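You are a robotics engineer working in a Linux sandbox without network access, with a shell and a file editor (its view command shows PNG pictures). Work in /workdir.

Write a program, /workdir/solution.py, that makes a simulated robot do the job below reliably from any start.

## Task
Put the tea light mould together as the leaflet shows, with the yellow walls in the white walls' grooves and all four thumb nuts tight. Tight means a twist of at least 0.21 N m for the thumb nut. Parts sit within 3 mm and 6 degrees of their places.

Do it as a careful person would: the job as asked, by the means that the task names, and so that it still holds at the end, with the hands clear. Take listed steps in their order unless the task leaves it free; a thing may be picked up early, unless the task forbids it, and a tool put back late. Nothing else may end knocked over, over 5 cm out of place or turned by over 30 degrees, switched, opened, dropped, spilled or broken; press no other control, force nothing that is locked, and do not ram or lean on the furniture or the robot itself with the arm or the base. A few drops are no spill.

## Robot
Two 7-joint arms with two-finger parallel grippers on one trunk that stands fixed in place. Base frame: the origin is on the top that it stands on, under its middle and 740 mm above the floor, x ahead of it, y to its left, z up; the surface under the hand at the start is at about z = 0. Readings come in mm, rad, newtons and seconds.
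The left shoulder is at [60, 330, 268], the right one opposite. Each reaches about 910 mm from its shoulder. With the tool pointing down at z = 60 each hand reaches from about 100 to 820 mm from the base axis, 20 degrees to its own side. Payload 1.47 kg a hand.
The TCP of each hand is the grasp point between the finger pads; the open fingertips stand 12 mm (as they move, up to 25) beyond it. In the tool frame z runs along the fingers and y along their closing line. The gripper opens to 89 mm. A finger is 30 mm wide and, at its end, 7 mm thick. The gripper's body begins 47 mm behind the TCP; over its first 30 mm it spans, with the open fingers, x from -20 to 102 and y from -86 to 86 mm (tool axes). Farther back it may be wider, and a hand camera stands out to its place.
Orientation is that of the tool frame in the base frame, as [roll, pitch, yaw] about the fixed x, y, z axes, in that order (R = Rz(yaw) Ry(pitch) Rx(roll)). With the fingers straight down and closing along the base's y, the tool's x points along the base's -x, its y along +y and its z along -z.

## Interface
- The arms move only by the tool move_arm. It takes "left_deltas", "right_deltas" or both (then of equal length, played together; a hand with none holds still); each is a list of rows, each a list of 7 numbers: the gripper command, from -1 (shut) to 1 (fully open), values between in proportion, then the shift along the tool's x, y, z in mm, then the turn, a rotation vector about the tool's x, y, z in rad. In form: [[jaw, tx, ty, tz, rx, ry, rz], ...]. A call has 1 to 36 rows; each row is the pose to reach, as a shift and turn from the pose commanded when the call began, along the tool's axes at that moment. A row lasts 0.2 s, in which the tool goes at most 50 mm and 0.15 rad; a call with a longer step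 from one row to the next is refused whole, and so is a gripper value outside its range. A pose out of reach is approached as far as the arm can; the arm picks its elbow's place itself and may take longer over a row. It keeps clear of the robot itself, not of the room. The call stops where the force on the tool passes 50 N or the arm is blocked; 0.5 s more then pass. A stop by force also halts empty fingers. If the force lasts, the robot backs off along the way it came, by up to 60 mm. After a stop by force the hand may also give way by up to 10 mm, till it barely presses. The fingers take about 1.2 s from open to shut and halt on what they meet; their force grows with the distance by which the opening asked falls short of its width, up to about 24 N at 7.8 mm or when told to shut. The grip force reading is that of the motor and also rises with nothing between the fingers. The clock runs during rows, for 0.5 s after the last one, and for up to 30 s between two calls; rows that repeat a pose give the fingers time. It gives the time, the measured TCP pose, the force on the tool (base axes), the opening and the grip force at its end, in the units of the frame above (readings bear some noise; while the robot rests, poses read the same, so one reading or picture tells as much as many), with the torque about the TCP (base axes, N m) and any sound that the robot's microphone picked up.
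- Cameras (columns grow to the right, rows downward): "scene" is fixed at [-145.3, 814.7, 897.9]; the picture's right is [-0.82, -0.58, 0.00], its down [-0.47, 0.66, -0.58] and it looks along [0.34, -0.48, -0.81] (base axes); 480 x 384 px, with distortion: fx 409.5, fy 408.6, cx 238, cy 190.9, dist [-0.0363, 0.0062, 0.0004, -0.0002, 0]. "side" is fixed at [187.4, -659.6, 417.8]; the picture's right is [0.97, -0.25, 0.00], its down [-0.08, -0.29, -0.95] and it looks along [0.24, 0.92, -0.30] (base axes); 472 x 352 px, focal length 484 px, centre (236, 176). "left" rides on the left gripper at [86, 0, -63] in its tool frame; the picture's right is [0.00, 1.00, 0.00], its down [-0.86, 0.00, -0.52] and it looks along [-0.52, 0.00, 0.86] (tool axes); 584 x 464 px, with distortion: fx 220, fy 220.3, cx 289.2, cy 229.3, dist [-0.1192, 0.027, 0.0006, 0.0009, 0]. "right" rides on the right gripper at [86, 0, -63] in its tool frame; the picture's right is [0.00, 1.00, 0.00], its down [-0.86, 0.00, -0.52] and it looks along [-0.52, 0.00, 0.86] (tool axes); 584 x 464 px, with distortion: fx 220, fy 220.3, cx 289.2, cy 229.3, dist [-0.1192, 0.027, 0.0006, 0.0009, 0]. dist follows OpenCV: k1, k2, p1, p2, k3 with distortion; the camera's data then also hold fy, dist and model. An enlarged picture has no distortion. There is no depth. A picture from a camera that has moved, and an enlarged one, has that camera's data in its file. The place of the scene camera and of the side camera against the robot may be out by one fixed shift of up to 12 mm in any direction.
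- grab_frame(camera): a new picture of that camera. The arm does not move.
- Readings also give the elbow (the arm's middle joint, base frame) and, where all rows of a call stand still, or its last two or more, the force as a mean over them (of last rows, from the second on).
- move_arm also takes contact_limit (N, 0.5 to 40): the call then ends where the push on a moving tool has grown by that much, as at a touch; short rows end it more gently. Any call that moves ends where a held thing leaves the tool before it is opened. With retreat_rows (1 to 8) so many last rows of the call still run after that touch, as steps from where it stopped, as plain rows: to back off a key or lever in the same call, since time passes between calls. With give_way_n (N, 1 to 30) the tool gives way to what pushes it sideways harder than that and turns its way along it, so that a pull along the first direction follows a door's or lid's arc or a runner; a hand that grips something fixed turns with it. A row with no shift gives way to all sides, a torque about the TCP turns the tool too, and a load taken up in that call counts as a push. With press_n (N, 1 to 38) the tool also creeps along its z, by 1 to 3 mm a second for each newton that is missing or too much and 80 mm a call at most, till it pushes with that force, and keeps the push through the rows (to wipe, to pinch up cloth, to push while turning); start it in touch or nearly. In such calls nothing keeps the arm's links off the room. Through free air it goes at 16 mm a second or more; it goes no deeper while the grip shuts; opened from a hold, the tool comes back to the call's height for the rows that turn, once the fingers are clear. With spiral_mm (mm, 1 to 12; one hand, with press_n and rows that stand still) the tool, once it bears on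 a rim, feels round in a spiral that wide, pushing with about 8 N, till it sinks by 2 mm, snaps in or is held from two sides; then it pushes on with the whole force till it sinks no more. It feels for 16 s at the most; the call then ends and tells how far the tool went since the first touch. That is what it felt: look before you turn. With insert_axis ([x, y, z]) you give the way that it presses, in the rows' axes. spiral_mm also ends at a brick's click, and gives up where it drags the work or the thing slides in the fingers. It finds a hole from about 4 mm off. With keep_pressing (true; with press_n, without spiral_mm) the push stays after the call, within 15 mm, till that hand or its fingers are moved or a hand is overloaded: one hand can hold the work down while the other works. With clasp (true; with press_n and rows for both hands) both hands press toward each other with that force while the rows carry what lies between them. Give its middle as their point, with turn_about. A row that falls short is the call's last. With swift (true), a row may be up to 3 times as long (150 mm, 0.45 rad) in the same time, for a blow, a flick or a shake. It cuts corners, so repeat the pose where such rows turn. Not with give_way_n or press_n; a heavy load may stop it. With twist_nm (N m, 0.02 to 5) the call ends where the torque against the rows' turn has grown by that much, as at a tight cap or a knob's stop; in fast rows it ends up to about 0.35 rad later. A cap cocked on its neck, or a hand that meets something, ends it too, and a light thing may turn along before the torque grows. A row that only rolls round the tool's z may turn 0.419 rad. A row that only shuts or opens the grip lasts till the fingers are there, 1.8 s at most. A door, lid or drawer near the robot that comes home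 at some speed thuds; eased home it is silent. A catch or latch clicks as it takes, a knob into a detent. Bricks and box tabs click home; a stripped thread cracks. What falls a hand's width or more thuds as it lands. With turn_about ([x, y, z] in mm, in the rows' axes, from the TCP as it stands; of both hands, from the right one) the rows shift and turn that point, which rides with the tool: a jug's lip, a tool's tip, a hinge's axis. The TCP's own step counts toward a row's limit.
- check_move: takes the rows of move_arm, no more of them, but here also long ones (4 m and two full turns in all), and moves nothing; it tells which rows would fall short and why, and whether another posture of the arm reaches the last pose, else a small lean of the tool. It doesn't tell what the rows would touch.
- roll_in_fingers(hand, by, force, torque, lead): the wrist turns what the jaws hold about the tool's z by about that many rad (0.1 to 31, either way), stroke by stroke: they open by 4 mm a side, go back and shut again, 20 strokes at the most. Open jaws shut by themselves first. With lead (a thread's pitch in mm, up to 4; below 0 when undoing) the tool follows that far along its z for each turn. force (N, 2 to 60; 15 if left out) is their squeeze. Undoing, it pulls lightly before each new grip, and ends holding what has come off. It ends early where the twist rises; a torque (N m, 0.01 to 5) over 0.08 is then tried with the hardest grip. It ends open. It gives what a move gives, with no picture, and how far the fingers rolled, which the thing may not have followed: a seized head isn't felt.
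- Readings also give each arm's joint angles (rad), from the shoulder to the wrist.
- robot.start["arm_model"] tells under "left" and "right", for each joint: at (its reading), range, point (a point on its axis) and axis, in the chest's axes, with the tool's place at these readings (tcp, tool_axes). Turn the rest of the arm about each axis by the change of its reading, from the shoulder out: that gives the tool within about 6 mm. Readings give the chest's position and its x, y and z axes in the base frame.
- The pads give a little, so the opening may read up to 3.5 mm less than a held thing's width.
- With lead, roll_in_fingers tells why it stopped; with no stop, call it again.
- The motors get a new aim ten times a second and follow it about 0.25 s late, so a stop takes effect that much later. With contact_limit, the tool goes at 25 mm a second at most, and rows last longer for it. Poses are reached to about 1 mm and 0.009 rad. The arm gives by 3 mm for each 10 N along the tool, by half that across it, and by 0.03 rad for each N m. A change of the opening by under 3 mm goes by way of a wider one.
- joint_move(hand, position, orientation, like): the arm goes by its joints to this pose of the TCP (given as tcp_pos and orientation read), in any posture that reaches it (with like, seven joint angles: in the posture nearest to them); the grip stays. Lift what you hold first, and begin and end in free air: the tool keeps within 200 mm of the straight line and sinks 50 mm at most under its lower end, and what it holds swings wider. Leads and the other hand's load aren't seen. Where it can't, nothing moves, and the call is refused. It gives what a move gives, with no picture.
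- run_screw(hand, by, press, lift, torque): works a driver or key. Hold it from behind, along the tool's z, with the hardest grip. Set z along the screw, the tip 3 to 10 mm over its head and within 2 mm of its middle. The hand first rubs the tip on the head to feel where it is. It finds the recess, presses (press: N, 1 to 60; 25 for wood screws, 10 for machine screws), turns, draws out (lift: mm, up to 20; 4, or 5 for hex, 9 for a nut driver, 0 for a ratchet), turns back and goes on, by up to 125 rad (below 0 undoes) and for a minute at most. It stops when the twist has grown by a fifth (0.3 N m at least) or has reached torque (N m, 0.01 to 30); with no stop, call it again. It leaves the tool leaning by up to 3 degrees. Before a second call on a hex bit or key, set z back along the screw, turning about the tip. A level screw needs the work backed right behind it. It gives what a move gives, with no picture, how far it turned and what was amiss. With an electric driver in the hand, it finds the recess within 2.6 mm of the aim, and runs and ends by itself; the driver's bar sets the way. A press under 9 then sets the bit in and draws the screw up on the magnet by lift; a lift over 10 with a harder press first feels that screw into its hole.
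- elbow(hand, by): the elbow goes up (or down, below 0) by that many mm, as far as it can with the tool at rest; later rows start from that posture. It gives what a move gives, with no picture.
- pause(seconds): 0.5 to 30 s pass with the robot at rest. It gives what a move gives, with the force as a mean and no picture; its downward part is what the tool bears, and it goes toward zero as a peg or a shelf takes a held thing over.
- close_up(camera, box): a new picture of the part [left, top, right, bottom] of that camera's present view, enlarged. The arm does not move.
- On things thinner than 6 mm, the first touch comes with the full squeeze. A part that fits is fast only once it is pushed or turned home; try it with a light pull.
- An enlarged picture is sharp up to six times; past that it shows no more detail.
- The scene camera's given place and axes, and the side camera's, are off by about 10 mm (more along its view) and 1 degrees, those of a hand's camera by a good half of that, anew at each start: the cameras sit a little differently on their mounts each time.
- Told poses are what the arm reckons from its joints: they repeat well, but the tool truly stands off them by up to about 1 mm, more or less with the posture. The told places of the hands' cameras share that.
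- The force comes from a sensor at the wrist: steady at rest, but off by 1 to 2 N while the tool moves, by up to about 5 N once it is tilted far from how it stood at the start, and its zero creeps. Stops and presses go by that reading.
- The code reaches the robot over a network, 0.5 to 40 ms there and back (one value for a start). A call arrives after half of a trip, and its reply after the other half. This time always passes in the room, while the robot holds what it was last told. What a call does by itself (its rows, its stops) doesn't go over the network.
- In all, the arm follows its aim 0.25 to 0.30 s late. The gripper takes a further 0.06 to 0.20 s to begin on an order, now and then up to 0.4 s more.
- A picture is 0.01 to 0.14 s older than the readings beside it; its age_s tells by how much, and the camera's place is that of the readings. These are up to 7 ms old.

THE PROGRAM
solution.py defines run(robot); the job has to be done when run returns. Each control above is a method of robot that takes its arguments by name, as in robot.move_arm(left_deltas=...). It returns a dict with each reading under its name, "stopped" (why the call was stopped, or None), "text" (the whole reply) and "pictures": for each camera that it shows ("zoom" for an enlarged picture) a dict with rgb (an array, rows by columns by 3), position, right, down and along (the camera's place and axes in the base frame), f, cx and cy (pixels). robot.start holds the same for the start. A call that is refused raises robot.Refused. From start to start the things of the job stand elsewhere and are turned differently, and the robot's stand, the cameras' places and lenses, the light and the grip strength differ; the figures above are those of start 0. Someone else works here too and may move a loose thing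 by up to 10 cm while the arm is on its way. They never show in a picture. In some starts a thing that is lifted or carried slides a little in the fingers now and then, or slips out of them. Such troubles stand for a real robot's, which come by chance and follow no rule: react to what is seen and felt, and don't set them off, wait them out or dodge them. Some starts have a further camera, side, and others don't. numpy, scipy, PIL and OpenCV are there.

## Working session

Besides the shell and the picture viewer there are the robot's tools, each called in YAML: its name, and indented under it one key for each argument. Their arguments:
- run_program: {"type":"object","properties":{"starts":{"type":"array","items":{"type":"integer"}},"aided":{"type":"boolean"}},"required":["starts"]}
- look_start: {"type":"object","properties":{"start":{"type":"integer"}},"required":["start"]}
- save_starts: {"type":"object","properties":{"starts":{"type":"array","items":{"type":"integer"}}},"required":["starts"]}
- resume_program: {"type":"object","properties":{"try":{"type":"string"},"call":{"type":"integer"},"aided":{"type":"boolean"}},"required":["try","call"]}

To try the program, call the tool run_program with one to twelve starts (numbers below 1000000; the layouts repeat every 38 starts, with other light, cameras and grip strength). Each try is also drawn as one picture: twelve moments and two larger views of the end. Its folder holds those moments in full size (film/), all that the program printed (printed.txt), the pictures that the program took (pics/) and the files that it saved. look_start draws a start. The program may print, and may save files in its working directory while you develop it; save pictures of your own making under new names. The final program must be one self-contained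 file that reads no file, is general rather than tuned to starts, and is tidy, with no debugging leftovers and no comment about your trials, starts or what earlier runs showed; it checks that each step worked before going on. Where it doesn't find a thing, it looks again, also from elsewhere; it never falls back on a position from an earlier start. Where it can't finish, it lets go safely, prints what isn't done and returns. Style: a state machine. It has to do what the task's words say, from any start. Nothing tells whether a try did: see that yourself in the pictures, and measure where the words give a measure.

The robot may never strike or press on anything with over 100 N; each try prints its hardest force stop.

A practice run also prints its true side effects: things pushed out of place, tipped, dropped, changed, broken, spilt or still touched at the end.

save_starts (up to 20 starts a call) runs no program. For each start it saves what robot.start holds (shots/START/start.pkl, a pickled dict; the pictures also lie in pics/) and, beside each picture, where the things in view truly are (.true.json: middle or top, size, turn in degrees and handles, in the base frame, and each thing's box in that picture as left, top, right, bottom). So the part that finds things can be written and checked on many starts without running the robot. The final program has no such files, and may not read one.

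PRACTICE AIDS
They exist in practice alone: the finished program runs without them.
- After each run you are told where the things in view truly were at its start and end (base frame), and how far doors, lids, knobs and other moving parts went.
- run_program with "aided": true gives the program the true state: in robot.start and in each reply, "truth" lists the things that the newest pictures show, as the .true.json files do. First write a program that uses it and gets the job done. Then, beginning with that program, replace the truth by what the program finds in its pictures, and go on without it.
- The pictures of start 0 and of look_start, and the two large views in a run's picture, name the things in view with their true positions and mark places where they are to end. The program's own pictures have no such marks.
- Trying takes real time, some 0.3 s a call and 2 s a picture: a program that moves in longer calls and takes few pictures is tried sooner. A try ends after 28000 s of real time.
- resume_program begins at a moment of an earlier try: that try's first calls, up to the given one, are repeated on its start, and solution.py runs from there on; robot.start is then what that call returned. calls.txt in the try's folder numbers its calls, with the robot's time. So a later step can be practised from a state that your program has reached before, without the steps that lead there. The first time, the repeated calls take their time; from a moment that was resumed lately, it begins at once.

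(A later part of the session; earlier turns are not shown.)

```bash
cd /workdir && cat src/e_hand.py
```

```text
# ----------------------------------------------------------------------------
# An arm with its gripper and camera
# ----------------------------------------------------------------------------

FINGERS_DOWN = frame(np.diag([1.0, -1.0, -1.0]))
ROW_SHIFT, ROW_TURN, MAX_ROWS = 46.0, 0.138, 36
UPPER_ARM, FOREARM, ELBOW_OFFSET, WRIST_OFFSET, WRIST_BACK = 297.7, 351.2, 77.5, 76.0, 247.0
LINK_RADIUS = 56.0
USUAL_POSTURE = [0.0, 0.0, 0.0, 1.9, 0.0, 1.5, 0.0]
STROKE, LEAST_ROLL = 2.62, -2.77    # how far the wrist rolls at a time to turn a nut, and where it stops


def tool_pose(x, y, z, yaw, lean=0.0):
    """Fingers down with the camera toward `yaw`; a positive lean swings them toward the camera."""
    return upright(x, y, z, yaw) @ FINGERS_DOWN @ nudge((0, 0, 0, 0, lean, 0))


def heading(tool):
    """The yaw of a tool pose, taken from its closing line."""
    return math.atan2(tool[0, 1], -tool[1, 1])


def slant(tool):
    """The sine of the angle between the fingers and the vertical."""
    return math.hypot(*tool[:2, 2])


def between(a, b, part):
    step = inverse(a) @ b
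    return a @ nudge(np.r_[step[:3, 3], turn_of(step)] * part)


def eased(count):
    """Fractions of a way for about that many rows, with half steps at both ends."""
    steps = np.r_[0.5, np.ones(count - 1), 0.5] if count > 1 else np.ones(1)
    return np.cumsum(steps) / steps.sum()


def link_balls(elbow, wrist, hinge):
    """The middles of balls that cover the forearm and the wrist."""
    return np.vstack([np.linspace(wrist, elbow, 5)[1:], wrist + 48 * hinge, wrist - 48 * hinge])


class Hand:
    def __init__(self, robot, name):
        self.robot, self.name = robot, name
        model, picture = robot.start["arm_model"][name], robot.start["pictures"][name]
        self.model, self.chest = model, shift(*robot.start["chest position"])
        self.shoulder = apply(self.chest, model["point"][0])
        self.side = math.copysign(1, self.shoulder[1])
        self.roll_sign = -math.copysign(1, np.dot(model["axis"][6], np.array(model["tool_axes"])[:, 2]))
        self.read(robot.start)
        self.aim = self.tool
        self.came_by = []       # the ends of the last way travelled, the later first
        self.among_things, self.may_change_posture = False, True
        self.jaw = 2 * self.opening / FULL_OPENING - 1
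        self.lens = Lens(picture)
        self.told_mount = inverse(self.tool) @ camera_pose(picture)
        self.mount, self.calibrated = self.told_mount, False
        self.table_colour = View(picture, self).table_colour()

    def read(self, reply):
        turn = Rotation.from_euler("xyz", reply[self.name + "_orientation"]).as_matrix()
        self.tool = frame(turn, reply[self.name + "_tcp_pos"])
        self.opening = reply[self.name + "_width"]
        self.force = np.array(reply[self.name + "_force"])
        self.elbow = np.array(reply[self.name + "_elbow"])
        self.joints = reply[self.name + "_joint angles"]

    def set_opening(self, opening):
        """Sets the opening that the next rows ask for."""
        self.jaw = float(np.clip(2 * opening / FULL_OPENING - 1, -1, 1))

    # --- reach ---

    def bearing(self, tool):
        return math.atan2(tool[1, 3] - self.shoulder[1], tool[0, 3] - self.shoulder[0])

    def roll(self, tool):
        """The tool's yaw against the arm's bearing: about the angle of the last joint."""
        return wrap(heading(tool) - self.bearing(tool))

    def present_roll(self):
        joint = self.roll_sign * self.joints[6]
        return joint + wrap(self.roll(self.aim) - joint)

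    @property
    def wrist_backward(self):
        return self.joints[5] < 0 and self.may_change_posture

    def stretch_strain(self, tool):
        """0 where the wrist is easy to place, more near the arm's limits, infinite beyond them."""
        points = apply(tool, [(0, 0, -WRIST_BACK), (0, 0, 0), self.mount[:3, 3]]) - self.shoulder
        along = points[0] @ tool[:3, 2]
        stretch = math.hypot(math.sqrt(points[0] @ points[0] - along ** 2) - WRIST_OFFSET, along)
        to_own_base = np.hypot(*points[1:, :2].T).min()
        to_other_arm = (np.hypot(points[:, 0], points[:, 1] + 2 * self.shoulder[1]) + (0, 0, 70)).min()
        too_near = to_own_base < 85 + 35 * slant(tool) ** 2 or to_other_arm < 150
        if too_near or not 100 < stretch < 643 or abs(self.bearing(tool)) > 2.6:
            return math.inf
        return (max(0, 160 - stretch) / 8 + max(0, stretch - 560) / 12 + max(0, 150 - to_own_base) / 6
                + max(0, 230 - to_other_arm) / 20 + max(0, 180 - to_other_arm) / 4)

    def strain(self, tool):
        roll = abs(self.roll(tool))
        return self.stretch_strain(tool) + (max(0, roll - 2.5) * 6 if roll < 3.0 else math.inf)

    def highest_elbow(self, wrist):
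        span = np.linalg.norm(wrist - self.shoulder)
        way = (wrist - self.shoulder) / span
        along = min(max((span ** 2 + UPPER_ARM ** 2 - FOREARM ** 2) / (2 * span), -UPPER_ARM), UPPER_ARM)
        return self.shoulder + along * way + math.sqrt(UPPER_ARM ** 2 - along ** 2) * square_to(way, UP)

    def links(self, tool):
        """Where the forearm and the wrist are expected at a tool pose, with the elbow up."""
        axis = tool[:3, 2]
        wrist = bend = tool[:3, 3] - WRIST_BACK * axis
        for _ in range(2):
            elbow = self.highest_elbow(wrist)
            back = unit(elbow - wrist + ELBOW_OFFSET * square_to(unit(elbow - wrist), elbow - self.shoulder))
            wrist = bend + WRIST_OFFSET * square_to(axis, back)
        balls = link_balls(elbow, wrist, square_to(axis, cross(axis, back)))
        side = unit(cross(UP, bend - self.shoulder))
        if abs(axis @ side) < 0.45 and cross(back, axis) @ side > -0.3:     # the wrist may bend backward here
            balls = np.vstack([balls, link_balls(elbow, bend - WRIST_OFFSET * square_to(axis, UP), side)])
        return balls

    def present_joints(self):
        """A point on each joint's axis, and the axis."""
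        pose, points, axes = self.chest, [], []
        for point, axis, change in zip(self.model["point"], self.model["axis"],
                                       np.subtract(self.joints, self.model["at"])):
            points.append(apply(pose, point))
            axes.append(pose[:3, :3] @ axis)
            pose = pose @ shift(*point) @ turned(np.array(axis), change) @ inverse(shift(*point))
        return points, axes

    def present_links(self):
        points, axes = self.present_joints()
        return link_balls(points[3], points[4], axes[5])

    def sweep(self, start, start_roll, goal, lift=0.0, round_shoulder=False):
        """Poses from start to goal that turn the tool the way round that the last joint allows."""
        ends = [start, goal]
        leans = [upright(0, 0, 0, -heading(t)) @ frame(t[:3, :3]) for t in ends]
        radii = [np.linalg.norm(t[:2, 3] - self.shoulder[:2]) for t in ends]

        def pose_at(part):
            mix = np.array([1 - part, part])
            place = shift(*mix @ [t[:3, 3] for t in ends])
            if round_shoulder:
                bearing = mix @ [self.bearing(t) for t in ends]
                place[:2, 3] = self.shoulder[:2] + mix @ radii * np.array([math.cos(bearing), math.sin(bearing)])
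            place[2, 3] += lift * min(1.0, 4 * part, 4 * (1 - part))
            yaw = self.bearing(place) + mix @ (start_roll, self.roll(goal))
            return place @ upright(0, 0, 0, yaw) @ between(*leans, part)

        parts = np.linspace(0, 1, 41)
        fine = [pose_at(part) for part in parts]
        steps = [inverse(a) @ b for a, b in zip(fine, fine[1:])]
        rows = np.r_[0, np.cumsum([max(np.linalg.norm(s[:3, 3]) / ROW_SHIFT, np.linalg.norm(turn_of(s)) / ROW_TURN,
                                       1e-6) for s in steps])]
        return [pose_at(np.interp(part * rows[-1], rows, parts)) for part in eased(math.ceil(rows[-1]))]

    def rows(self, poses, start=None):
        rows, back, turn = [], inverse(self.aim if start is None else start), np.zeros(3)
        for pose in poses:
            step = back @ pose
            options = [turn_of(step) + k * 2 * math.pi * unit(turn_of(step)) for k in (0, -1, 1)]
            turn = min(options, key=lambda option: np.linalg.norm(option - turn))
            rows.append([self.jaw, *map(float, step[:3, 3]), *map(float, turn)])
        return rows

    def can_follow(self, poses):
        try:
            reply = self.robot.check_move(**{self.name + "_deltas": self.rows(poses)})
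        except self.robot.Refused:
            return False
        return "fall short" not in reply["text"]

    # --- motion ---

    def follow(self, poses, **options):
        """Goes through the poses; returns why the robot stopped, or None."""
        for first in range(0, len(poses), MAX_ROWS):
            leg = poses[first:first + MAX_ROWS]
            reply = self.robot.move_arm(**{self.name + "_deltas": self.rows(leg)}, **options)
            self.update(reply, leg[-1])
            if reply["stopped"]:
                return reply["stopped"]
        return None

    def update(self, reply, asked=None):
        """Keeps `aim`, the pose that the robot was last commanded, in step with the readings."""
        self.read(reply)
        unloaded = self.tool
        if np.linalg.norm(self.force) > 5:
            unloaded = self.tool @ shift(*-(self.force @ self.tool[:3, :3]) * (0.15, 0.15, 0.3))
        miss = None if asked is None or reply["stopped"] else inverse(asked) @ unloaded
        if miss is not None and np.linalg.norm(miss[:3, 3]) < 2.5 and np.linalg.norm(turn_of(miss)) < 0.02:
            self.aim = between(asked, unloaded, 0.25)
        else:
            self.aim = unloaded

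    def line(self, goal, step=ROW_SHIFT, hold=0, **options):
        way = inverse(self.aim) @ goal
        count = math.ceil(max(np.linalg.norm(way[:3, 3]) / step, np.linalg.norm(turn_of(way)) / ROW_TURN, 1e-6))
        return self.follow([between(self.aim, goal, part) for part in eased(count)] + [goal] * hold, **options)

    def raise_elbow(self, tolerance):
        lack = self.highest_elbow(self.present_joints()[0][4])[2] - self.elbow[2]
        if lack > tolerance:
            self.update(self.robot.elbow(hand=self.name, by=float(lack)), self.aim)

    def take_usual_posture(self):
        """Keeps the tool's pose, but with the joints near the middle of their ranges; a refusal is final."""
        self.may_change_posture = False
        orientation = Rotation.from_matrix(self.aim[:3, :3]).as_euler("xyz")
        reply = self.robot.joint_move(hand=self.name, position=self.aim[:3, 3].tolist(),
                                      orientation=orientation.tolist(), like=USUAL_POSTURE)
        self.update(reply, self.aim)
        self.may_change_posture = self.joints[5] > 0
        return reply["stopped"]

    def grip(self, opening):
        self.set_opening(opening)
        self.follow([self.aim])

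    def press(self, force, **options):
        """Pushes straight down with that force; returns why the robot stopped, or None."""
        reply = self.robot.move_arm(**{self.name + "_deltas": self.rows([self.aim] * 4)}, press_n=force,
                                    insert_axis=(-UP @ self.aim[:3, :3]).tolist(), **options)
        self.update(reply)
        return reply["stopped"]

    def screw(self, by, torque, lead, calls=5):
        """Rolls what is between the fingers until something stops it; returns the angle and the reason."""
        rolled, start = 0.0, self.aim
        for _ in range(calls):
            reply = self.robot.roll_in_fingers(hand=self.name, by=by, torque=torque, lead=lead)
            self.update(reply)
            self.set_opening(self.opening)
            rolled += reply["fingers rolled"]
            stopped = reply["stopped"] or self.turn_to(start)
            if stopped:
                break
        return rolled, stopped

    def turn_to(self, attitude):
        """Turns the tool on the spot, the way round that the last joint allows."""
        goal = frame(attitude[:3, :3], self.aim[:3, 3])
        return self.follow(self.sweep(self.aim, self.present_roll(), goal) + [goal])

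    def pause(self, seconds=0.5):
        self.update(self.robot.pause(seconds=seconds), self.aim)

    # --- pictures ---

    def picture(self):
        return View(self.robot.grab_frame(camera=self.name)["pictures"][self.name], self)

    def close_up(self, shape, pose, margin):
        """An enlarged picture of the place where the shape is expected."""
        points = apply(inverse(self.tool @ self.mount) @ pose, shape.skin)
        points = points[self.lens.shows(points)]
        if not len(points):
            return self.picture()
        pixels = self.lens.pixels(points)
        pad = margin * self.lens.focal[0] / np.median(points[:, 2])
        low, high = pixels.min(axis=0) - pad, pixels.max(axis=0) + pad
        half = np.maximum((high - low) / 2, self.lens.size / 12)
        box = np.r_[np.maximum((low + high) / 2 - half, 0), np.minimum((low + high) / 2 + half, self.lens.size)]
        return View(self.robot.close_up(camera=self.name, box=box.tolist())["pictures"]["zoom"], self)
```

```bash
cd /workdir && cat src/f_plan.py
```

```text
# ----------------------------------------------------------------------------
# Planning: which hand, which hold, which seat, and by which way
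# ----------------------------------------------------------------------------

CARRY_HEIGHT = 105.0        # of a carried part's underside: over the studs and nuts
HOVER = 95.0                # how far back from a hold the hand looks before it goes in
LEANS = (0.0, 0.25, -0.25, 0.5, -0.5, 0.75)
LEAN_RANGE = (-0.56, 1.6)   # farther back, the camera would meet the table
TWELFTHS = np.arange(24) * math.pi / 12
PAD_CORNERS = np.array([(x, 0, z) for x in (-15, 15) for z in (0, -36)])
PAD = np.array([(x, 0, z) for x in np.arange(-14.25, 15, 1.5) for z in np.arange(-0.75, -36, -1.5)])
PAD_CELL = 1.5 ** 2


class Hold:
    """A way to hold a part: the tool's pose in the part's frame, and the width between the fingers."""

    def __init__(self, tool, width, price):
        self.tool, self.width, self.price = tool, width, price

    @property
    def fingertips(self):
        return self.tool @ shift(z=fingertip(self.width))


@functools.lru_cache(maxsize=None)
def seating_holds(kind):
    """The holds from which a part can go to its seat, the plainest first."""
    offsets = (0.0, 30.0, -30.0) if kind is LONG_WALL else (0.0,)
    sides = (0.0, math.pi) if kind is LONG_WALL else (0.0,)
    holds = []
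    for lean, offset, side in itertools.product(LEANS[:1] if kind is NUT else LEANS, offsets, sides):
        height = kind.tip_height - kind.height / 2 + 8.0 * abs(math.sin(lean))
        tool = tool_pose(offset, 0, height, 0.0, lean) @ shift(7.0 * np.sign(lean), 0, -fingertip(kind.width))
        holds.append(Hold(turned(UP, side) @ tool, kind.width, 7 * abs(lean) ** 0.5 + abs(offset) / 8))
    return sorted(holds, key=lambda hold: hold.price)


def stand_offs(tool):
    """The poses from which a tool pose is approached: a slanting hand first stops higher up."""
    hover = tool @ shift(z=-HOVER)
    return [raised(hover, 80 * slant(tool)), hover] if slant(tool) > 0.55 else [hover]


def slant_price(tool):
    """What the attitude of a tool pose counts against a hold; infinite if it is out of the question."""
    lean, side = math.atan2(tool[2, 0], -tool[2, 2]), abs(tool[2, 1])
    return 2 * lean ** 2 + 12 * side if LEAN_RANGE[0] < lean < LEAN_RANGE[1] and side < 0.6 else math.inf


def stance(kind, up):
    """The pose of a part that rests on the table with that direction of its own upward."""
    pose = tilted(np.eye(4), np.array(up), UP)
    return raised(pose, -kind.shape.bottom(pose))


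@functools.lru_cache(maxsize=None)
def onward_holds(kind, up):
    """The best hold of each sort with which a part in that stance is turned further toward standing right."""
    best = {}
    for hold, next_up in turning_holds(kind, stance(kind, up), (0,), (0,)):
        level = abs(hold.tool[:3, 1] @ up) < 0.01
        if level and kind.regrips(next_up) < kind.regrips(up):
            best.setdefault((*hold.tool[:3, 1].round(2), *next_up.round(2)), hold)
    return list(best.values())[:8]


def turning_holds(kind, pose, offsets=(0, 1, -1, 2, -2), lifts=(0, 6, 14)):
    """Holds for a part as it lies, each with the direction in the part that is to be up when it is set down."""
    lying_up, holds = pose[2, :3], []
    askew = angle_between(pose, levelled(kind, pose)) > 0.3
    bases = [turned(UP, turn) for turn in (TWELFTHS if kind.round else TWELFTHS[::6])]
    bases += [turned(X_AXIS, turn) for turn in (math.pi / 2, -math.pi / 2)]
    for basis, axis, sign in itertools.product(bases, (0, 2), (1, -1)):
        closing, up = basis[:3, 1], sign * basis[:3, axis]
        width, along = kind.size[np.abs(closing).argmax()], unit(np.cross(closing, lying_up))
        if width > FULL_OPENING - 8 or kind.regrips(up) > kind.regrips(lying_up) + askew:
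            continue
        set_down = stance(kind, up)
        for angle in np.arange(48) * math.pi / 24:
            attitude = basis @ turned(Y_AXIS, angle)
            price = slant_price(pose @ attitude) + slant_price(set_down @ attitude) + 25 * kind.regrips(up)
            for offset, lift in itertools.product(offsets, lifts) if price < math.inf else ():
                tips = shift(*offset * kind.length / 8 * along + lift * lying_up) @ attitude @ shift(z=10)
                for way, margin in ((lying_up, 1.4), (up, -0.5 if kind is NUT else 1.6)):
                    lack = (kind.shape.corners @ way).min() + margin - (apply(tips, PAD_CORNERS) @ way).min()
                    tips = shift(*max(lack, 0) * way) @ tips
                area = PAD_CELL * np.sum(kind.shape.depth(np.eye(4), apply(tips, PAD + (0, width / 2 - 0.6, 0))) < 0)
                if area > 25:
                    extra = 5 * kind.length / area + 1.5 * abs(offset) + lift / 6
                    holds.append((Hold(tips @ shift(z=-fingertip(width)), width, price + extra), up))
    return sorted(holds, key=lambda pair: pair[0].price)


class Station:
    """A tool pose at which a part is taken or left, with the opening of the fingers there."""

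    def __init__(self, tool, opening, cost, seat=None):
        self.tool, self.opening, self.cost, self.seat = tool, opening, cost, seat


class Plan:
    def __init__(self, hand, part, hold, pick, place, plate):
        self.hand, self.part, self.width, self.pick = hand, part, hold.width, pick
        self.on_part = inverse(part.pose) @ pick.tool       # the tool in the frame of the lying part
        self.in_hand = inverse(hold.tool)                   # the held part in the tool's frame
        self.cost = (hold.price + pick.cost + place.cost + gap(pick.tool, place.tool) / 1000
                     + 0.1 * abs(hand.roll(pick.tool) - hand.roll(place.tool)) + 3 * (not hand.calibrated))
        self.attempts = 0
        self.touched = False    # whether the fingers have come near the part
        self.aim_at(place, plate)

    def aim_at(self, place, plate):
        self.place = place
        self.target = inverse(plate) @ place.tool @ self.in_hand    # where the part goes, in the plate's frame

    @property
    def load(self):
        return self.part, self.in_hand

    def over(self, tool):
        """The tool pose raised so that the held part is at carrying height."""
        return raised(tool, max(CARRY_HEIGHT - self.part.kind.shape.bottom(tool @ self.in_hand), 0.0))


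class Planner:
    def __init__(self, world, hands):
        self.world, self.hands = world, hands
        self.spurned = []       # tool poses at which something went wrong

    # --- ways ---

    def room(self, hand, tool, opening, load=None, enough=16.0):
        """The clearances of the arm, and of the gripper with its load: (part, pose in the tool's frame)."""
        movers, held = [(gripper(round(opening)), tool)], []
        if load is not None:
            movers.append((load[0].kind.shape, tool @ load[1]))
            held.append(load[0])
        return np.array([self.world.arm_clearance(hand.links(tool), held, enough),
                         self.world.clearance(movers, held, enough)])

    def ways(self, hand, start, start_roll, goal, opening, load=None):
        """Lists of poses from start to goal that stay in reach and clear of everything known."""
        at_ends = np.minimum(*(self.room(hand, pose, opening, load) for pose in (start, goal))) - (6.0, 1.0)
        limit = max(hand.stretch_strain(start), hand.stretch_strain(goal)) + 3
        untried = list(itertools.product((0.0, 70.0, 170.0, 260.0), (False, True)))
        for needed in (at_ends, np.minimum(at_ends, 7.0)):
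            for style in list(untried):
                poses = hand.sweep(start, start_roll, goal, *style)
                halfway = [between(a, b, 0.5) for a, b in zip(poses, poses[1:])]
                if all(hand.stretch_strain(pose) <= limit and all(self.room(hand, pose, opening, load) >= needed)
                       for pose in poses + halfway):
                    untried.remove(style)
                    yield poses

    def lifting(self, plan, tool):
        """The poses by which a part is lifted: straight up, but first out from under the clock face."""
        start = tool
        movers = [(gripper(round(plan.width)), raised(tool, 35)), (plan.part.kind.shape, raised(tool @ plan.in_hand, 35))]
        if any(separation(*mover, *thing, 4.0) < 4 for mover in movers for thing in self.world.scenery):
            start = raised(tool, 3) @ shift(z=-50)
        return [start, plan.over(start)]

    def rehearse(self, plan):
        """The station of the plan that the arm cannot get to, or None if it can go through all of it."""
        hand, stops = plan.hand, stand_offs(plan.pick.tool)
        picking = thinned(hand.sweep(hand.aim, hand.present_roll(), stops[0], round_shoulder=True), 11)
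        picking += stops[1:] + [plan.pick.tool]
        if not hand.can_follow(picking):
            return plan.pick
        if plan.part.seat is None:
            lifted, over = self.lifting(plan, plan.pick.tool)[-1], plan.over(plan.place.tool)
            across = next(self.ways(hand, lifted, hand.roll(lifted), over, plan.width, plan.load), None)
            placing = [plan.place.tool, plan.place.tool @ shift(z=-HOVER)]
            if across is None or not hand.can_follow(picking + [lifted] + thinned(across, 16) + placing):
                return plan.place
        return None

    def viewpoints(self, hand, spot, roll, heights):
        """A few tool poses at that roll from which the camera has a plate-sized spot in sight, the best first."""
        away = spot[:2, 3] - hand.shoulder[:2]
        bearing, distance = math.atan2(away[1], away[0]), np.linalg.norm(away)
        rim = apply(spot, ring(1.0, MAT_TOP, 12) * (125, 70, 1))
        aside, options = upright(0, 0, 0, bearing + roll)[:2, 1] * 55, []
        for back, lean, height in itertools.product((0, 60, -60, 130, -130, 220, -220), (0.0, 0.35, -0.35), heights):
            tool = tool_pose(*hand.shoulder[:2] + unit(away) * (distance - back) + aside, height, bearing + roll, lean)
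            camera, fingers = tool @ hand.mount, gripper(round(hand.opening), False)
            seen = hand.lens.shows(apply(inverse(camera), rim), 15) & ~fingers.hides(tool, camera[:3, 3], rim, 3)
            safe = height >= 300 or self.world.floor.margin([tool[:3, 3], camera[:3, 3]]).min() > 0
            safe = safe and hand.strain(tool) < 4 and all(self.room(hand, tool, hand.opening, None, 25) >= 24)
            if safe and seen.mean() > 0.5:
                price = hand.strain(tool) + abs(back) / 100 + 2 * abs(lean) + height / 25 - 6 * seen.mean()
                options.append((price, tool))
        return [tool for _, tool in sorted(options, key=lambda option: option[0])[:3]]

    # --- stations ---

    def station(self, hand, part, tool, width, seat=None, placing=False):
        """The station at a tool pose, or None if the arm does not reach it or the gripper does not fit."""
        ways_out = [tool @ shift(z=-HOVER)] + [raised(tool, 70)] * placing
        stops = [tool] + ways_out + stand_offs(tool)[:-1]
        cost = max(map(hand.strain, stops)) + (0.15 + 0.8 * slant(tool) ** 4) * abs(hand.roll(tool))
        if cost == math.inf or gripper(round(width)).bottom(tool) < 0.5:
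            return None
        cost += 4 * sum(gap(tool, bad) < 25 and angle_between(tool, bad) < 0.4 for bad in self.spurned)
        poses = stops + [between(tool, way_out, 0.3) for way_out in ways_out]
        stations = []
        for play, price in ((16, 0.0), (10, 1.0), (6, 3.0), (3.5, 8.0)):
            opening = min(width + play, FULL_OPENING)
            room = self.world.clearance([(gripper(round(opening)), pose) for pose in poses], [part], 8.0)
            if room > 0.7:
                stations.append(Station(tool, opening, cost + price + (8.0 - room) ** 2 / 10, seat))
            if room > 5 or room < -7:
                break
        if not stations:
            return None
        station = min(stations, key=lambda s: s.cost)
        room = self.world.arm_clearance(np.vstack([hand.links(pose) for pose in stops[:2]]), [part], 40.0)
        station.cost += (40.0 - room) ** 2 / 250
        if part.kind is NUT and (seat is not None or part.seat is not None):
            station.cost += (15.0 - self.room_to_turn(hand, tool)) / 3
        return station if room > 5 else None

    def room_to_turn(self, hand, tool):
        """The gripper's clearance from the robot and the scenery while it tightens a nut from that pose."""
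        first = min(0.0, hand.roll(tool) - STROKE - LEAST_ROLL)
        movers = [(gripper(42), tool @ turned(UP, first + turn)) for turn in np.linspace(0, STROKE, 6)]
        return self.world.clearance(movers, [PLATE, *self.world.parts], 15.0)

    def picks(self, hand, part, hold, turns):
        tools = [part.pose @ turned(UP, turn) @ hold.tool for turn in turns]
        return [s for s in (self.station(hand, part, tool, hold.width) for tool in tools) if s]

    def seat_places(self, hand, part, hold):
        kind, stations = part.kind, []
        for seat, turn in itertools.product(self.world.open_seats(kind), kind.turns):
            tool = self.world.plate @ kind.seats[seat] @ turned(UP, turn) @ hold.tool
            stations.append(self.station(hand, part, tool, hold.width, seat, True))
        return [s for s in stations if s]

    def free_spots(self, part, count=6):
        """Open places on the table where the hands work well, with their price; the best, well apart."""
        grid = np.array(list(itertools.product(range(180, 520, 20), range(-260, 660, 20), [10.0])))
        room = np.min([shape.depth(pose, grid) for shape, pose in self.world.things(part)]
                      + [self.world.floor.margin(grid) - 20], axis=0)
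        wanted = max(part.kind.length / 2 + 40, 110)
        prices = np.maximum(wanted - room, 0) / 12 + np.linalg.norm(grid - part.pose[:3, 3], axis=1) / 800
        for hand in self.hands:
            near_plate = gap(shift(*hand.shoulder), self.world.plate) < 500
            prices += [min(hand.stretch_strain(tool_pose(x, y, 30, 0)), 1.0 + 3 * near_plate) for x, y, _ in grid]
        spots = []
        for i in np.argsort(prices):
            if room[i] > 30 and len(spots) < count and all(math.dist(grid[i, :2], s[1:]) > 70 for s in spots):
                spots.append((prices[i], *grid[i, :2]))
        return spots

    def table_places(self, hand, part, hold, up, spots, count=5):
        """The best stations that leave the part on the table with that direction of its own upward."""
        kind, resting = part.kind, stance(part.kind, up)
        resting = raised(resting, max(0.0, 1.6 - apply(resting @ hold.fingertips, PAD_CORNERS)[:, 2].min()))
        stations = []
        for (price, x, y), turn in itertools.product(spots, TWELFTHS[::2]):
            pose = upright(x, y, 0, turn) @ resting
            room = min(self.world.clearance([(kind.shape, pose)], [part], 35.0),
                       self.world.floor.margin(apply(pose, kind.shape.corners)).min() - 20)
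            station = room > 10 and self.station(hand, part, pose @ hold.tool, hold.width, placing=True)
            if station:
                station.cost += price + (35 - room) / 8
                stations.append(station)
        stations.sort(key=lambda s: s.cost)
        if kind.regrips(up):
            del stations[6 * count:]
            for station in stations:
                pose = station.tool @ inverse(hold.tool)
                onward = [self.station(each, part, pose @ other.tool, other.width)
                          for other in onward_holds(kind, tuple(up.round(6))) for each in self.hands]
                station.cost += min((s.cost for s in onward if s), default=20.0)
        return sorted(stations, key=lambda s: s.cost)[:count]

    # --- plans ---

    def combine(self, hand, part, hold, picks, places):
        return [Plan(hand, part, hold, pick, place, self.world.plate) for pick in picks for place in places]

    def direct_plans(self, part):
        """Plans that take an upright part straight to a seat."""
        plans = []
        for hold, hand in itertools.product(seating_holds(part.kind) if part.upright else (), self.hands):
            if len(plans) > 3 and hold.price + 3 * (not hand.calibrated) > min(plan.cost for plan in plans) + 1:
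                continue
            picks = self.picks(hand, part, hold, part.kind.turns)
            plans += self.combine(hand, part, hold, picks, self.seat_places(hand, part, hold) if picks else [])
        return plans

    def shunt_plans(self, part, variety=10):
        """Plans that set the part down on the table, in a better place or a better way up, to be gripped anew."""
        if part.kind.round and abs(part.pose[2, 2]) < 0.999:
            part.pose = part.pose @ turned(UP, math.atan2(part.pose[2, 1], part.pose[2, 0]))
        plans, spots = [], self.free_spots(part)
        for (hold, up), hand in itertools.product(turning_holds(part.kind, part.pose), self.hands):
            picks = self.picks(hand, part, hold, [0.0])
            if picks and separation(gripper(round(hold.width + 5)), hold.tool, part.kind.shape, np.eye(4), 2.0) > 0.5:
                plans += self.combine(hand, part, hold, picks, self.table_places(hand, part, hold, up, spots))
                if len(plans) > 5 * variety:
                    break
        return plans

    def tightening_plans(self, nut):
        hold = seating_holds(NUT)[0]
        return [Plan(hand, nut, hold, pick, pick, self.world.plate)
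                for hand in self.hands for pick in self.picks(hand, nut, hold, NUT.turns)]

    def places_for_load(self, plan, to_seat):
        """Where the part that is in the hand can go, the best first."""
        hand, part, hold = plan.hand, plan.part, Hold(inverse(plan.in_hand), plan.width, 0.0)
        places = self.seat_places(hand, part, hold) if to_seat else []
        spots = self.free_spots(part)
        ups = [sign * axis for axis in np.eye(3) for sign in (1, -1)]
        for up in sorted(ups, key=part.kind.regrips):
            if not places and slant_price(stance(part.kind, up) @ hold.tool) < math.inf:
                places = self.table_places(hand, part, hold, up, spots, 12)
        return sorted(places, key=lambda s: s.cost + 0.1 * abs(hand.roll(s.tool) - hand.present_roll()))


def thinned(poses, count):
    return [poses[int(i)] for i in np.linspace(len(poses) - 1, 0, min(count, len(poses)), endpoint=False)[::-1]]
```

```bash
cd /workdir && sed -n 1,270p src/g_job.py
```

```text
# ----------------------------------------------------------------------------
# The job, as a state machine: each state is a method that returns the next one
# ----------------------------------------------------------------------------

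SURVEY_HEIGHT = 380.0
SURVEY_LINE = (560, 310, 60, -190)
SAGGED = (0.5, 0.5, 4, 0.004, 0.003, 0.012)     # how a held part may have moved, in upright axes
ASKEW = (7, 1, 5, 0.015, 0.15, 0.015)           # the same after a knock, in the tool's axes
THREAD_PITCH = 1.0
LIFT_LIMIT = 7.0            # N; half of what would lift the plate along with a part that has jammed
TIGHT_TWIST = 0.3           # N m, with a margin over the 0.21 that is asked for
SEATING_ATTEMPTS = 3        # with one grip, before the part is put down and gripped anew
MAX_SETBACKS, MAX_STALLS, MAX_CHOICES = 30, 4, 100


class Setback(Exception):
    """A step that did not work out."""


class Job:
    def __init__(self, robot):
        self.robot = robot
        self.hands = [Hand(robot, name) for name in ("left", "right")]
        self.world = World(self.hands)
        self.planner = Planner(self.world, self.hands)
        self.plan = None
        self.holding = False
        self.spots = []         # places that need a closer look
        self.tour = []          # places to try while a part is missing
        self.setbacks = self.stalls = self.choices = 0

    def run(self):
        state = self.survey
        while state is not None:
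            try:
                state = state()
            except (Setback, self.robot.Refused, ArithmeticError, ValueError) as setback:
                print(f"Setback in {state.__name__}: {setback}")
                self.setbacks += 1
                state = self.recover if self.setbacks < MAX_SETBACKS else self.finish

    # --- moving about ---

    @staticmethod
    def move(stopped):
        if stopped:
            raise Setback(f"the arm was {stopped}")

    def try_travel(self, hand, goal, load=None):
        for poses in self.planner.ways(hand, hand.aim, hand.present_roll(), goal, hand.opening, load):
            if hand.can_follow(thinned(poses, 24)):
                hand.came_by = [goal, hand.aim]
                self.move(hand.follow(poses + [goal]))
                return np.linalg.norm(hand.tool[:3, 3] - goal[:3, 3]) < 6 and angle_between(hand.tool, goal) < 0.06
        return False

    def travel(self, hand, goal, load=None):
        """Goes to the goal through free air: directly, from above, by the hand's easiest place, or back as it came."""
        middle, above = tool_pose(340, 0.75 * hand.shoulder[1], 300, 0.0), raised(goal, 130)
        for detour in ([], [above], [middle], [middle, above], hand.came_by + [middle]):
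            legs = zip(detour, detour[1:] + [goal])
            if (all(any(self.planner.ways(hand, a, hand.roll(a), b, hand.opening, load)) for a, b in legs)
                    and all(self.try_travel(hand, stop, load) for stop in detour + [goal])):
                return
        raise Setback("no clear way")

    def mind_arm(self, hand, goal):
        """Makes sure that the forearm and the wrist will be clear when the tool shifts on to the goal."""
        hand.raise_elbow(70 - 55 * slant(goal))
        if self.world.arm_clearance(hand.present_links() + goal[:3, 3] - hand.tool[:3, 3], [self.plan.part]) < 0:
            raise Setback("there is no room for the arm")

    def park(self, hand):
        goal = tool_pose(190, hand.side * 620, SURVEY_HEIGHT, hand.side * 1.1)
        if gap(hand.aim, goal) > 20:
            self.travel(hand, goal)

    def make_way_for(self, hand):
        for other in self.hands:
            if other is not hand:
                self.park(other)

    def withdraw(self, hand):
        """Draws the fingers back from among things, or else lifts the hand a little."""
        goal = raised(hand.aim, np.clip(200 - hand.aim[2, 3], 0, 50))
        if hand.among_things:
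            goal = hand.aim @ shift(z=-HOVER)
        self.move(hand.line(goal, step=16, hold=1))
        if hand.among_things and np.linalg.norm(hand.tool[:3, 3] - goal[:3, 3]) > HOVER / 2:
            hand.raise_elbow(0)
            raise Setback("the hand did not get clear")
        hand.among_things = False

    def straighten(self, hand):
        """Brings an arm back into its usual posture if slanting work has left its wrist bent over backward."""
        if hand.wrist_backward:
            self.make_way_for(hand)
            self.travel(hand, tool_pose(300, 0.75 * hand.shoulder[1], SURVEY_HEIGHT, 0.0))
        if hand.wrist_backward:
            self.move(hand.take_usual_posture())

    def best(self, plans, tries=40):
        """The cheapest plan that the arm can go through; plans like one that it cannot are put off."""
        for _ in range(tries):
            if not plans:
                break
            plan = min(plans, key=lambda p: p.cost)
            self.make_way_for(plan.hand)
            fault = self.planner.rehearse(plan)
            if fault is None:
                return plan
            plans = [other for other in plans if other is not plan and other.pick is not fault]
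            for other in plans:
                other.cost += 3 * (other.place is fault) + (other.pick is plan.pick) + (other.hand is plan.hand)
        return None

    # --- looking ---

    def look_round(self, hand, spot, take_picture, rolls=(-2.1, -0.7, 0.7, 2.1), heights=(175, 300)):
        """Pictures of a spot from several sides."""
        views = []
        for roll in rolls[::1 if hand.present_roll() < 0 else -1]:
            if any(self.try_travel(hand, tool) for tool in self.planner.viewpoints(hand, spot, roll, heights)):
                hand.pause()
                views.append(take_picture())
        return views

    def calibrate(self, hand, far_views=()):
        """Finds how the hand's camera really sits, from pictures of the plate taken from afar and all round."""
        world = self.world
        take_picture = functools.partial(hand.close_up, PLATE, world.plate, 35)
        far_views = far_views or self.look_round(hand, world.plate, take_picture, [0.0], [SURVEY_HEIGHT])
        views = self.look_round(hand, world.plate, take_picture)
        if len(views) < 2:
            raise Setback("the plate is out of this camera's sight")
        if not world.calibrate(hand, views + far_views):
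            raise Setback("the plate was not seen well enough to check the camera")

    def lose(self, part, spot):
        """Has a part looked for, first at that spot."""
        if part.seat is None:
            self.world.forget(part)
        part.doubted = True
        self.spots.insert(0, shift(*spot[:2, 3]))
        self.tour = self.world.tour(spot)

    def look_at_load(self, reach=None):
        """Measures the held part and, with a reach, the plate in the same picture."""
        plan, world = self.plan, self.world
        hand, part = plan.hand, plan.part
        hand.pause()
        part.pose = hand.tool @ plan.in_hand
        view = hand.close_up(PLATE, world.plate, 15) if reach else hand.close_up(part.kind.shape, part.pose, 25)
        things = world.things(part, PLATE)
        fit = fit_pose([view], part.kind.shape, part.pose, SAGGED, 9, things, turned(UP, heading(view.tool)))
        if fit.support < (0.95 if plan.attempts else 0.8):
            askew = fit_pose([view], part.kind.shape, part.pose, ASKEW, 14, things, view.tool)
            askew = fit_pose([view], part.kind.shape, askew.pose, np.divide(ASKEW, 3), 3, things, view.tool)
            fit = askew if askew.score > 1.12 * fit.score else fit
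        if fit.support < 0.5:
            plan.attempts += SEATING_ATTEMPTS
            raise Setback(f"the {part.kind.name} is not seen as it should be in the fingers")
        part.pose, plan.in_hand = fit.pose, inverse(view.tool) @ fit.pose
        if reach and world.track_plate([view], world.plate, reach) is False:
            raise Setback("the plate is not where it was")

    # --- the held part against its target ---

    def goal_tool(self, height=0.0):
        """The tool pose that has the held part at that height over its target."""
        return self.world.plate @ raised(self.plan.target, height) @ inverse(self.plan.in_hand)

    def entry_height(self):
        kind = self.plan.part.kind
        return kind.entry - (self.plan.target[2, 3] - kind.height / 2)

    def height_over_seat(self):
        plan = self.plan
        return (inverse(self.world.plate) @ plan.hand.tool @ plan.in_hand)[2, 3] - plan.target[2, 3]

    def touch_down(self, stopped):
        """Passes a stop by contact, but not the loss of the part."""
        if stopped and self.plan.hand.opening < self.plan.width - 6:
            self.move(stopped)

    # --- states: finding ---

    def survey(self):
        """Looks over the whole table from above."""
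        world, hand = self.world, self.hands[0]
        if world.plate is None:
            for each in self.hands:
                self.move(each.line(raised(each.aim, SURVEY_HEIGHT - each.aim[2, 3])))
        self.make_way_for(hand)
        views, ahead = [], 300 + 40 * math.sin(2 * self.setbacks)
        for y in SURVEY_LINE[::1 if hand.aim[1, 3] > np.mean(SURVEY_LINE) else -1]:
            if self.try_travel(hand, tool_pose(ahead, y, SURVEY_HEIGHT, 0.0, 0.3)):
                hand.pause()
                views.append(hand.picture())
        if not hand.calibrated:
            world.find_scenery(views)
        if not world.find_plate(views) and world.plate is None:
            raise Setback("the plate was not found")
        world.note_floor(views)
        if not hand.calibrated:
            self.calibrate(hand, world.nearest_views(views, world.plate, 3))
            world.find_scenery(views)
        for kind in filter(world.missing, LEAFLET_ORDER):
            world.adopt(kind, world.standing_fits(views, kind, TABLE_AREA))
        world.note_rest()
        world.note_floor(views)
        self.tour = world.tour(shift(400, -400))
        return self.choose

    def search(self):
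        """Looks closely at one spot: for missing parts, and whether the others are still as they were."""
        world, spot = self.world, self.spots.pop(0)
        hand = min(self.hands, key=lambda h: gap(shift(*h.shoulder), spot) + 330 * (not h.calibrated) - 150 * h.side)
        self.make_way_for(hand)
        if not hand.calibrated:
            self.calibrate(hand)
        hand.grip(8)
        views = self.look_round(hand, spot, hand.picture)
        if len(views) < 2:
            return self.choose
        plate_lost = gap(spot, world.plate) < 200 and not world.find_plate(views)
        for place in world.take_in(views, spot):
            self.tour = world.tour(place)
        return self.survey if plate_lost else self.choose

    def choose(self):
        """Decides what comes next: a closer look, a stray part, the leaflet's next part, or the end."""
        world, self.plan = self.world, None
        self.choices += 1
        if self.choices > MAX_CHOICES:
            return self.finish
        for hand in self.hands:
            self.straighten(hand)
        if not self.spots and self.tour and any(world.missing(kind) for kind in LEAFLET_ORDER):
            self.spots.append(self.tour.pop(0))
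        if self.spots:
            return self.search
        if world.due() is None:
            return self.finish
        self.plan = next(filter(None, map(self.best, self.options(world.due()))), None)
        return self.approach if self.plan else self.rethink

    def rethink(self):
        """With no part of the due kind within sight and reach: has them all looked for afresh."""
        kind = self.world.due()
        self.stalls += 1
        self.planner.spurned.clear()
        self.world.tumbled.add(kind)
        for part in self.world.loose(kind):
            self.world.phantoms += [(kind, part.pose)] * (not part.upright)
            self.lose(part, part.pose)
        return self.survey if self.stalls < MAX_STALLS else self.finish

    def options(self, kind):
        """Lists of plans, in the order in which they are preferred."""
        world, planner = self.world, self.planner
        due = world.loose(kind)
        for part in world.loose():
            if world.lies_on_mould(part) or not part.upright:
                yield planner.direct_plans(part) if part in due else []
                yield planner.shunt_plans(part)
        if kind is NUT:
            yield [plan for nut in world.seated(NUT) if not nut.tight for plan in planner.tightening_plans(nut)]
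```

```bash
cd /workdir && sed -n 270,530p src/g_job.py
```

```text
            yield [plan for nut in world.seated(NUT) if not nut.tight for plan in planner.tightening_plans(nut)]
        yield [plan for part in due for plan in planner.direct_plans(part)]
        for part in due:
            yield planner.shunt_plans(part)
        for part, other in itertools.product(due, world.loose()):
            if other is not part and separation(part.kind.shape, part.pose, other.kind.shape, other.pose, 30) < 30:
                yield planner.shunt_plans(other)

    # --- states: moving a part ---

    def approach(self):
        """Goes to just short of the part and looks whether it is still as planned."""
        plan, world = self.plan, self.world
        hand, part = plan.hand, plan.part
        if not hand.calibrated:
            self.calibrate(hand)
        hand.set_opening(plan.pick.opening)
        expected = part.pose
        first, *lower = stand_offs(expected @ plan.on_part)
        self.travel(hand, first)
        self.mind_arm(hand, expected @ plan.on_part)
        for stop in lower:
            self.move(hand.line(stop, step=20))
        hand.pause()
        if part.seat is not None:
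            if world.track_plate([hand.close_up(PLATE, world.plate, 15)], world.plate, 8) is False:
                raise Setback("the plate is not where it was")
            return self.reach
        view = hand.picture()
        fit = world.fit_part([view], part.kind, part.pose, 9, part)
        if fit is None:
            world.phantoms.append((part.kind, part.pose))
            raise Setback(f"the {part.kind.name} is not where it was")
        part.lay(fit.pose)
        if gap(part.pose, expected) > 12 or angle_between(part.pose, expected) > 0.2:
            return self.choose
        return self.reach

    def reach(self):
        """Brings the open fingers round the part."""
        plan = self.plan
        hand, tool = plan.hand, plan.part.pose @ plan.on_part
        hand.among_things = plan.touched = True
        self.move(hand.line(tool @ shift(z=-45), step=25))
        self.move(hand.line(tool, step=5, hold=1, contact_limit=6))
        if np.linalg.norm(hand.tool[:3, 3] - tool[:3, 3]) > 4:
            raise Setback(f"the hand did not get to the {plan.part.kind.name}")
        return self.grasp if plan.part.seat is None else self.tighten

    def grasp(self):
        plan, world = self.plan, self.world
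        hand, part, kind = plan.hand, plan.part, plan.part.kind
        fit = world.fit_part([hand.picture()], kind, part.pose, 3, part)
        if fit is None or gap(fit.pose, part.pose) > 4 or angle_between(fit.pose, part.pose) > 0.3:
            raise Setback(f"the {kind.name} is no longer between the fingers")
        hand.grip(0)
        if not plan.width - 5 < hand.opening < plan.width + 2.5:
            raise Setback(f"the fingers closed to {hand.opening:.0f} mm on the {kind.name}")
        self.holding, hand.among_things = True, False
        plan.in_hand = plan.in_hand.copy()
        plan.in_hand[[0, 2], 3] = (inverse(hand.tool) @ fit.pose)[[0, 2], 3]
        clear, lifted = self.planner.lifting(plan, hand.aim)
        if world.lies_on_mould(part):
            self.move(hand.line(raised(hand.aim, 25), step=4, contact_limit=LIFT_LIMIT))
        elif gap(clear, hand.aim) > 1:
            self.move(hand.line(clear, step=10))
        self.move(hand.line(lifted, step=20))
        return self.carry

    def carry(self):
        plan = self.plan
        goal = self.goal_tool()
        if plan.part.kind is LONG_WALL and plan.place.seat is not None:
            goal[:3, 3] += 0.8 * (self.world.plate[:3, 3] - (goal @ plan.in_hand)[:3, 3]) * (1, 1, 0)
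        self.travel(plan.hand, plan.over(goal), plan.load)
        self.mind_arm(plan.hand, goal)
        return self.set_down if plan.place.seat is None else self.align

    def set_down(self):
        """Lowers the part onto the table."""
        plan, hand = self.plan, self.plan.hand
        if plan.attempts <= 2 * SEATING_ATTEMPTS:
            self.look_at_load()
        lowest = gripper(round(plan.width)).bottom(self.goal_tool())
        self.move(hand.line(self.goal_tool(14), step=20))
        self.touch_down(hand.line(self.goal_tool(max(-2.5, 0.3 - lowest)), step=2, hold=1, contact_limit=3))
        return self.release

    def align(self):
        """Brings the held part to just over the studs, pin or grooves."""
        plan, hand = self.plan, self.plan.hand
        height = self.entry_height() + 7
        self.look_at_load(6)
        self.move(hand.line(plan.over(self.goal_tool())))
        self.move(hand.line(self.goal_tool(height), step=15))
        self.look_at_load(2)
        if self.world.clearance([(gripper(round(plan.width)), self.goal_tool())], [plan.part]) < -0.5:
            plan.attempts += SEATING_ATTEMPTS
            raise Setback(f"the {plan.part.kind.name} has slid too far in the fingers")
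        self.move(hand.line(self.goal_tool(height - 3)))
        return self.insert

    def insert(self):
        """Lowers the part into its seat, feeling for the way in where it bears on a rim."""
        plan = self.plan
        hand, kind = plan.hand, plan.part.kind
        entry, heights = self.entry_height(), [self.height_over_seat()]
        while heights[-1] > -2:
            heights.append(heights[-1] - (4.0 if 7 < heights[-1] < entry - 4 else 1.5))
        self.touch_down(hand.follow([self.goal_tool(h) for h in heights[1:]], contact_limit=6))
        if 1.2 < self.height_over_seat() < kind.guided:
            self.touch_down(hand.press(7 if kind is NUT else 14))
        on_rim = entry - 2.4 < self.height_over_seat() < entry + 3
        if on_rim and (kind.round or plan.attempts):
            self.touch_down(hand.press(10, spiral_mm=4))
        lowest, highest = (3.0, entry - 1.4) if kind is NUT else (-5.0, min(entry - 2.4, 7.0))
        if not lowest < self.height_over_seat() < highest:
            raise Setback(f"the {kind.name} stopped {self.height_over_seat():.1f} mm over its seat")
        plan.part.seat, plan.part.on_plate = plan.place.seat, raised(plan.target, self.height_over_seat() * (kind is NUT))
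        centred = np.linalg.norm(plan.in_hand[:2, 3]) < 1.2 and plan.in_hand[2, 2] < -0.999
        return self.tighten if kind is NUT and centred else self.release

    def tighten(self):
        """Runs the nut down its stud until the twist rises."""
        plan = self.plan
        hand, nut = plan.hand, plan.part
        self.holding, hand.among_things = False, True
        seat = NUT.seats[nut.seat]
        rolled, stopped = hand.screw(31, TIGHT_TWIST, THREAD_PITCH)
        if "twist" not in (stopped or ""):
            raise Setback(f"the nut did not come tight: {stopped}")
        if nut.on_plate[2, 3] - seat[2, 3] - rolled * THREAD_PITCH / (2 * math.pi) > 3:
            return self.unscrew
        nut.on_plate, nut.tight = seat, True
        return self.release

    def unscrew(self):
        """Takes off a nut that has jammed short of the bar."""
        plan = self.plan
        hand, nut = plan.hand, plan.part
        self.move(hand.turn_to(upright(0, 0, 0, hand.bearing(hand.aim) - STROKE / 2) @ FINGERS_DOWN))
        hand.screw(-31, 2 * TIGHT_TWIST, -THREAD_PITCH)
        hand.grip(0)
        self.holding, hand.among_things = True, False
        plan.place.seat, plan.target, nut.seat = nut.seat, frame(plan.target[:3, :3], NUT.seats[nut.seat][:3, 3]), None
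        raise Setback("the nut had jammed on its stud")

    def release(self):
        plan, world = self.plan, self.world
        hand, part = plan.hand, plan.part
        self.holding, hand.among_things = False, True
        hand.grip(plan.place.opening)
        if part.seat is None:
            part.lay(levelled(part.kind, world.plate @ plan.target))
        else:
            part.pose = world.plate @ part.on_plate
        self.withdraw(hand)
        return self.verify

    def verify(self):
        """Checks by sight that the part has stayed where it was left."""
        plan, world = self.plan, self.world
        hand, part = plan.hand, plan.part
        if part.seat is None:
            stayed = world.confirm([hand.picture()], part)
        else:
            view = hand.close_up(PLATE, world.plate, 15)
            stayed = world.track_plate([view], world.plate, 9) is not False and world.confirm([view], part)
        if not stayed:
            raise Setback(f"the {part.kind.name} is not seen where it was left")
        return self.choose

    # --- states: setbacks and the end ---

    def recover(self):
        """Gets the hand clear after a setback, and has the place looked at again."""
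        plan = self.plan
        if plan is None:
            for hand in self.hands:
                self.withdraw(hand)
            return self.survey
        hand, part = plan.hand, plan.part
        hand.pause()
        if self.holding and hand.opening > plan.width - 6:
            return self.reconsider
        if not self.holding and part.seat is None:
            self.planner.spurned.append(part.pose @ plan.on_part)
        if plan.touched and part.seat is None:
            self.world.tumbled.add(part.kind)
        for core in self.world.seated(CORE):
            core.doubted = self.holding and not self.world.seated(BAR)
        self.lose(part, hand.tool if self.holding else part.pose)
        self.plan, self.holding = None, False
        if hand.among_things:
            hand.grip(plan.pick.opening)
        self.withdraw(hand)
        return self.choose

    def reconsider(self):
        """With the part still in the fingers: tries a seat again, or takes the part to the table."""
        plan, world = self.plan, self.world
        hand = plan.hand
        plan.attempts += 1
        self.move(hand.line(raised(hand.tool, 0.5)))
        if plan.attempts > 5 * SEATING_ATTEMPTS or hand.line(plan.over(hand.aim), step=5, contact_limit=LIFT_LIMIT):
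            self.let_go()
            raise Setback(f"the {plan.part.kind.name} had to be let go")
        to_seat = plan.place.seat is not None
        self.planner.spurned.append(plan.place.tool)
        if to_seat:
            self.try_travel(hand, raised(hand.aim, 260 - hand.aim[2, 3]), plan.load)
            hand.pause()
            plan.part.pose = hand.tool @ plan.in_hand
            to_seat = world.find_plate([hand.picture()]) and plan.attempts < SEATING_ATTEMPTS
            if not to_seat:
                self.spots.append(world.plate)
        for place in self.planner.places_for_load(plan, to_seat)[:12]:
            if self.try_travel(hand, plan.over(place.tool), plan.load) and hand.can_follow([place.tool]):
                plan.aim_at(place, world.plate)
                return self.carry
        raise Setback(f"no place for the {plan.part.kind.name}")

    def let_go(self):
        """Lowers the held part onto whatever is under it and opens the fingers."""
        plan, hand = self.plan, self.plan.hand
        start, underside = hand.aim, plan.part.kind.shape.bottom(hand.aim @ plan.in_hand)
        hand.line(raised(start, -underside), step=5, contact_limit=4)
        hand.grip(plan.width + 12)
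        plan.part.pose = hand.tool @ plan.in_hand
        self.holding, hand.among_things = False, True

    def finish(self):
        """Takes the hands clear and tells what is left undone."""
        world = self.world
        for hand in self.hands:
            try:
                if self.plan is not None and self.plan.hand is hand:
                    if self.holding:
                        self.let_go()
                    self.withdraw(hand)
                self.park(hand)
            except (Setback, self.robot.Refused) as setback:
                print(f"The {hand.name} hand stays where it is: {setback}")
        undone = [f"{len(world.open_seats(kind))} x {kind.name} not in place" for kind in LEAFLET_ORDER
                  if world.open_seats(kind)]
        undone += ["a thumb nut is not tight" for nut in world.seated(NUT) if not nut.tight]
        print("Not done: " + "; ".join(undone) if undone else "The mould is put together and all four nuts are tight.")


def run(robot):
    Job(robot).run()
```

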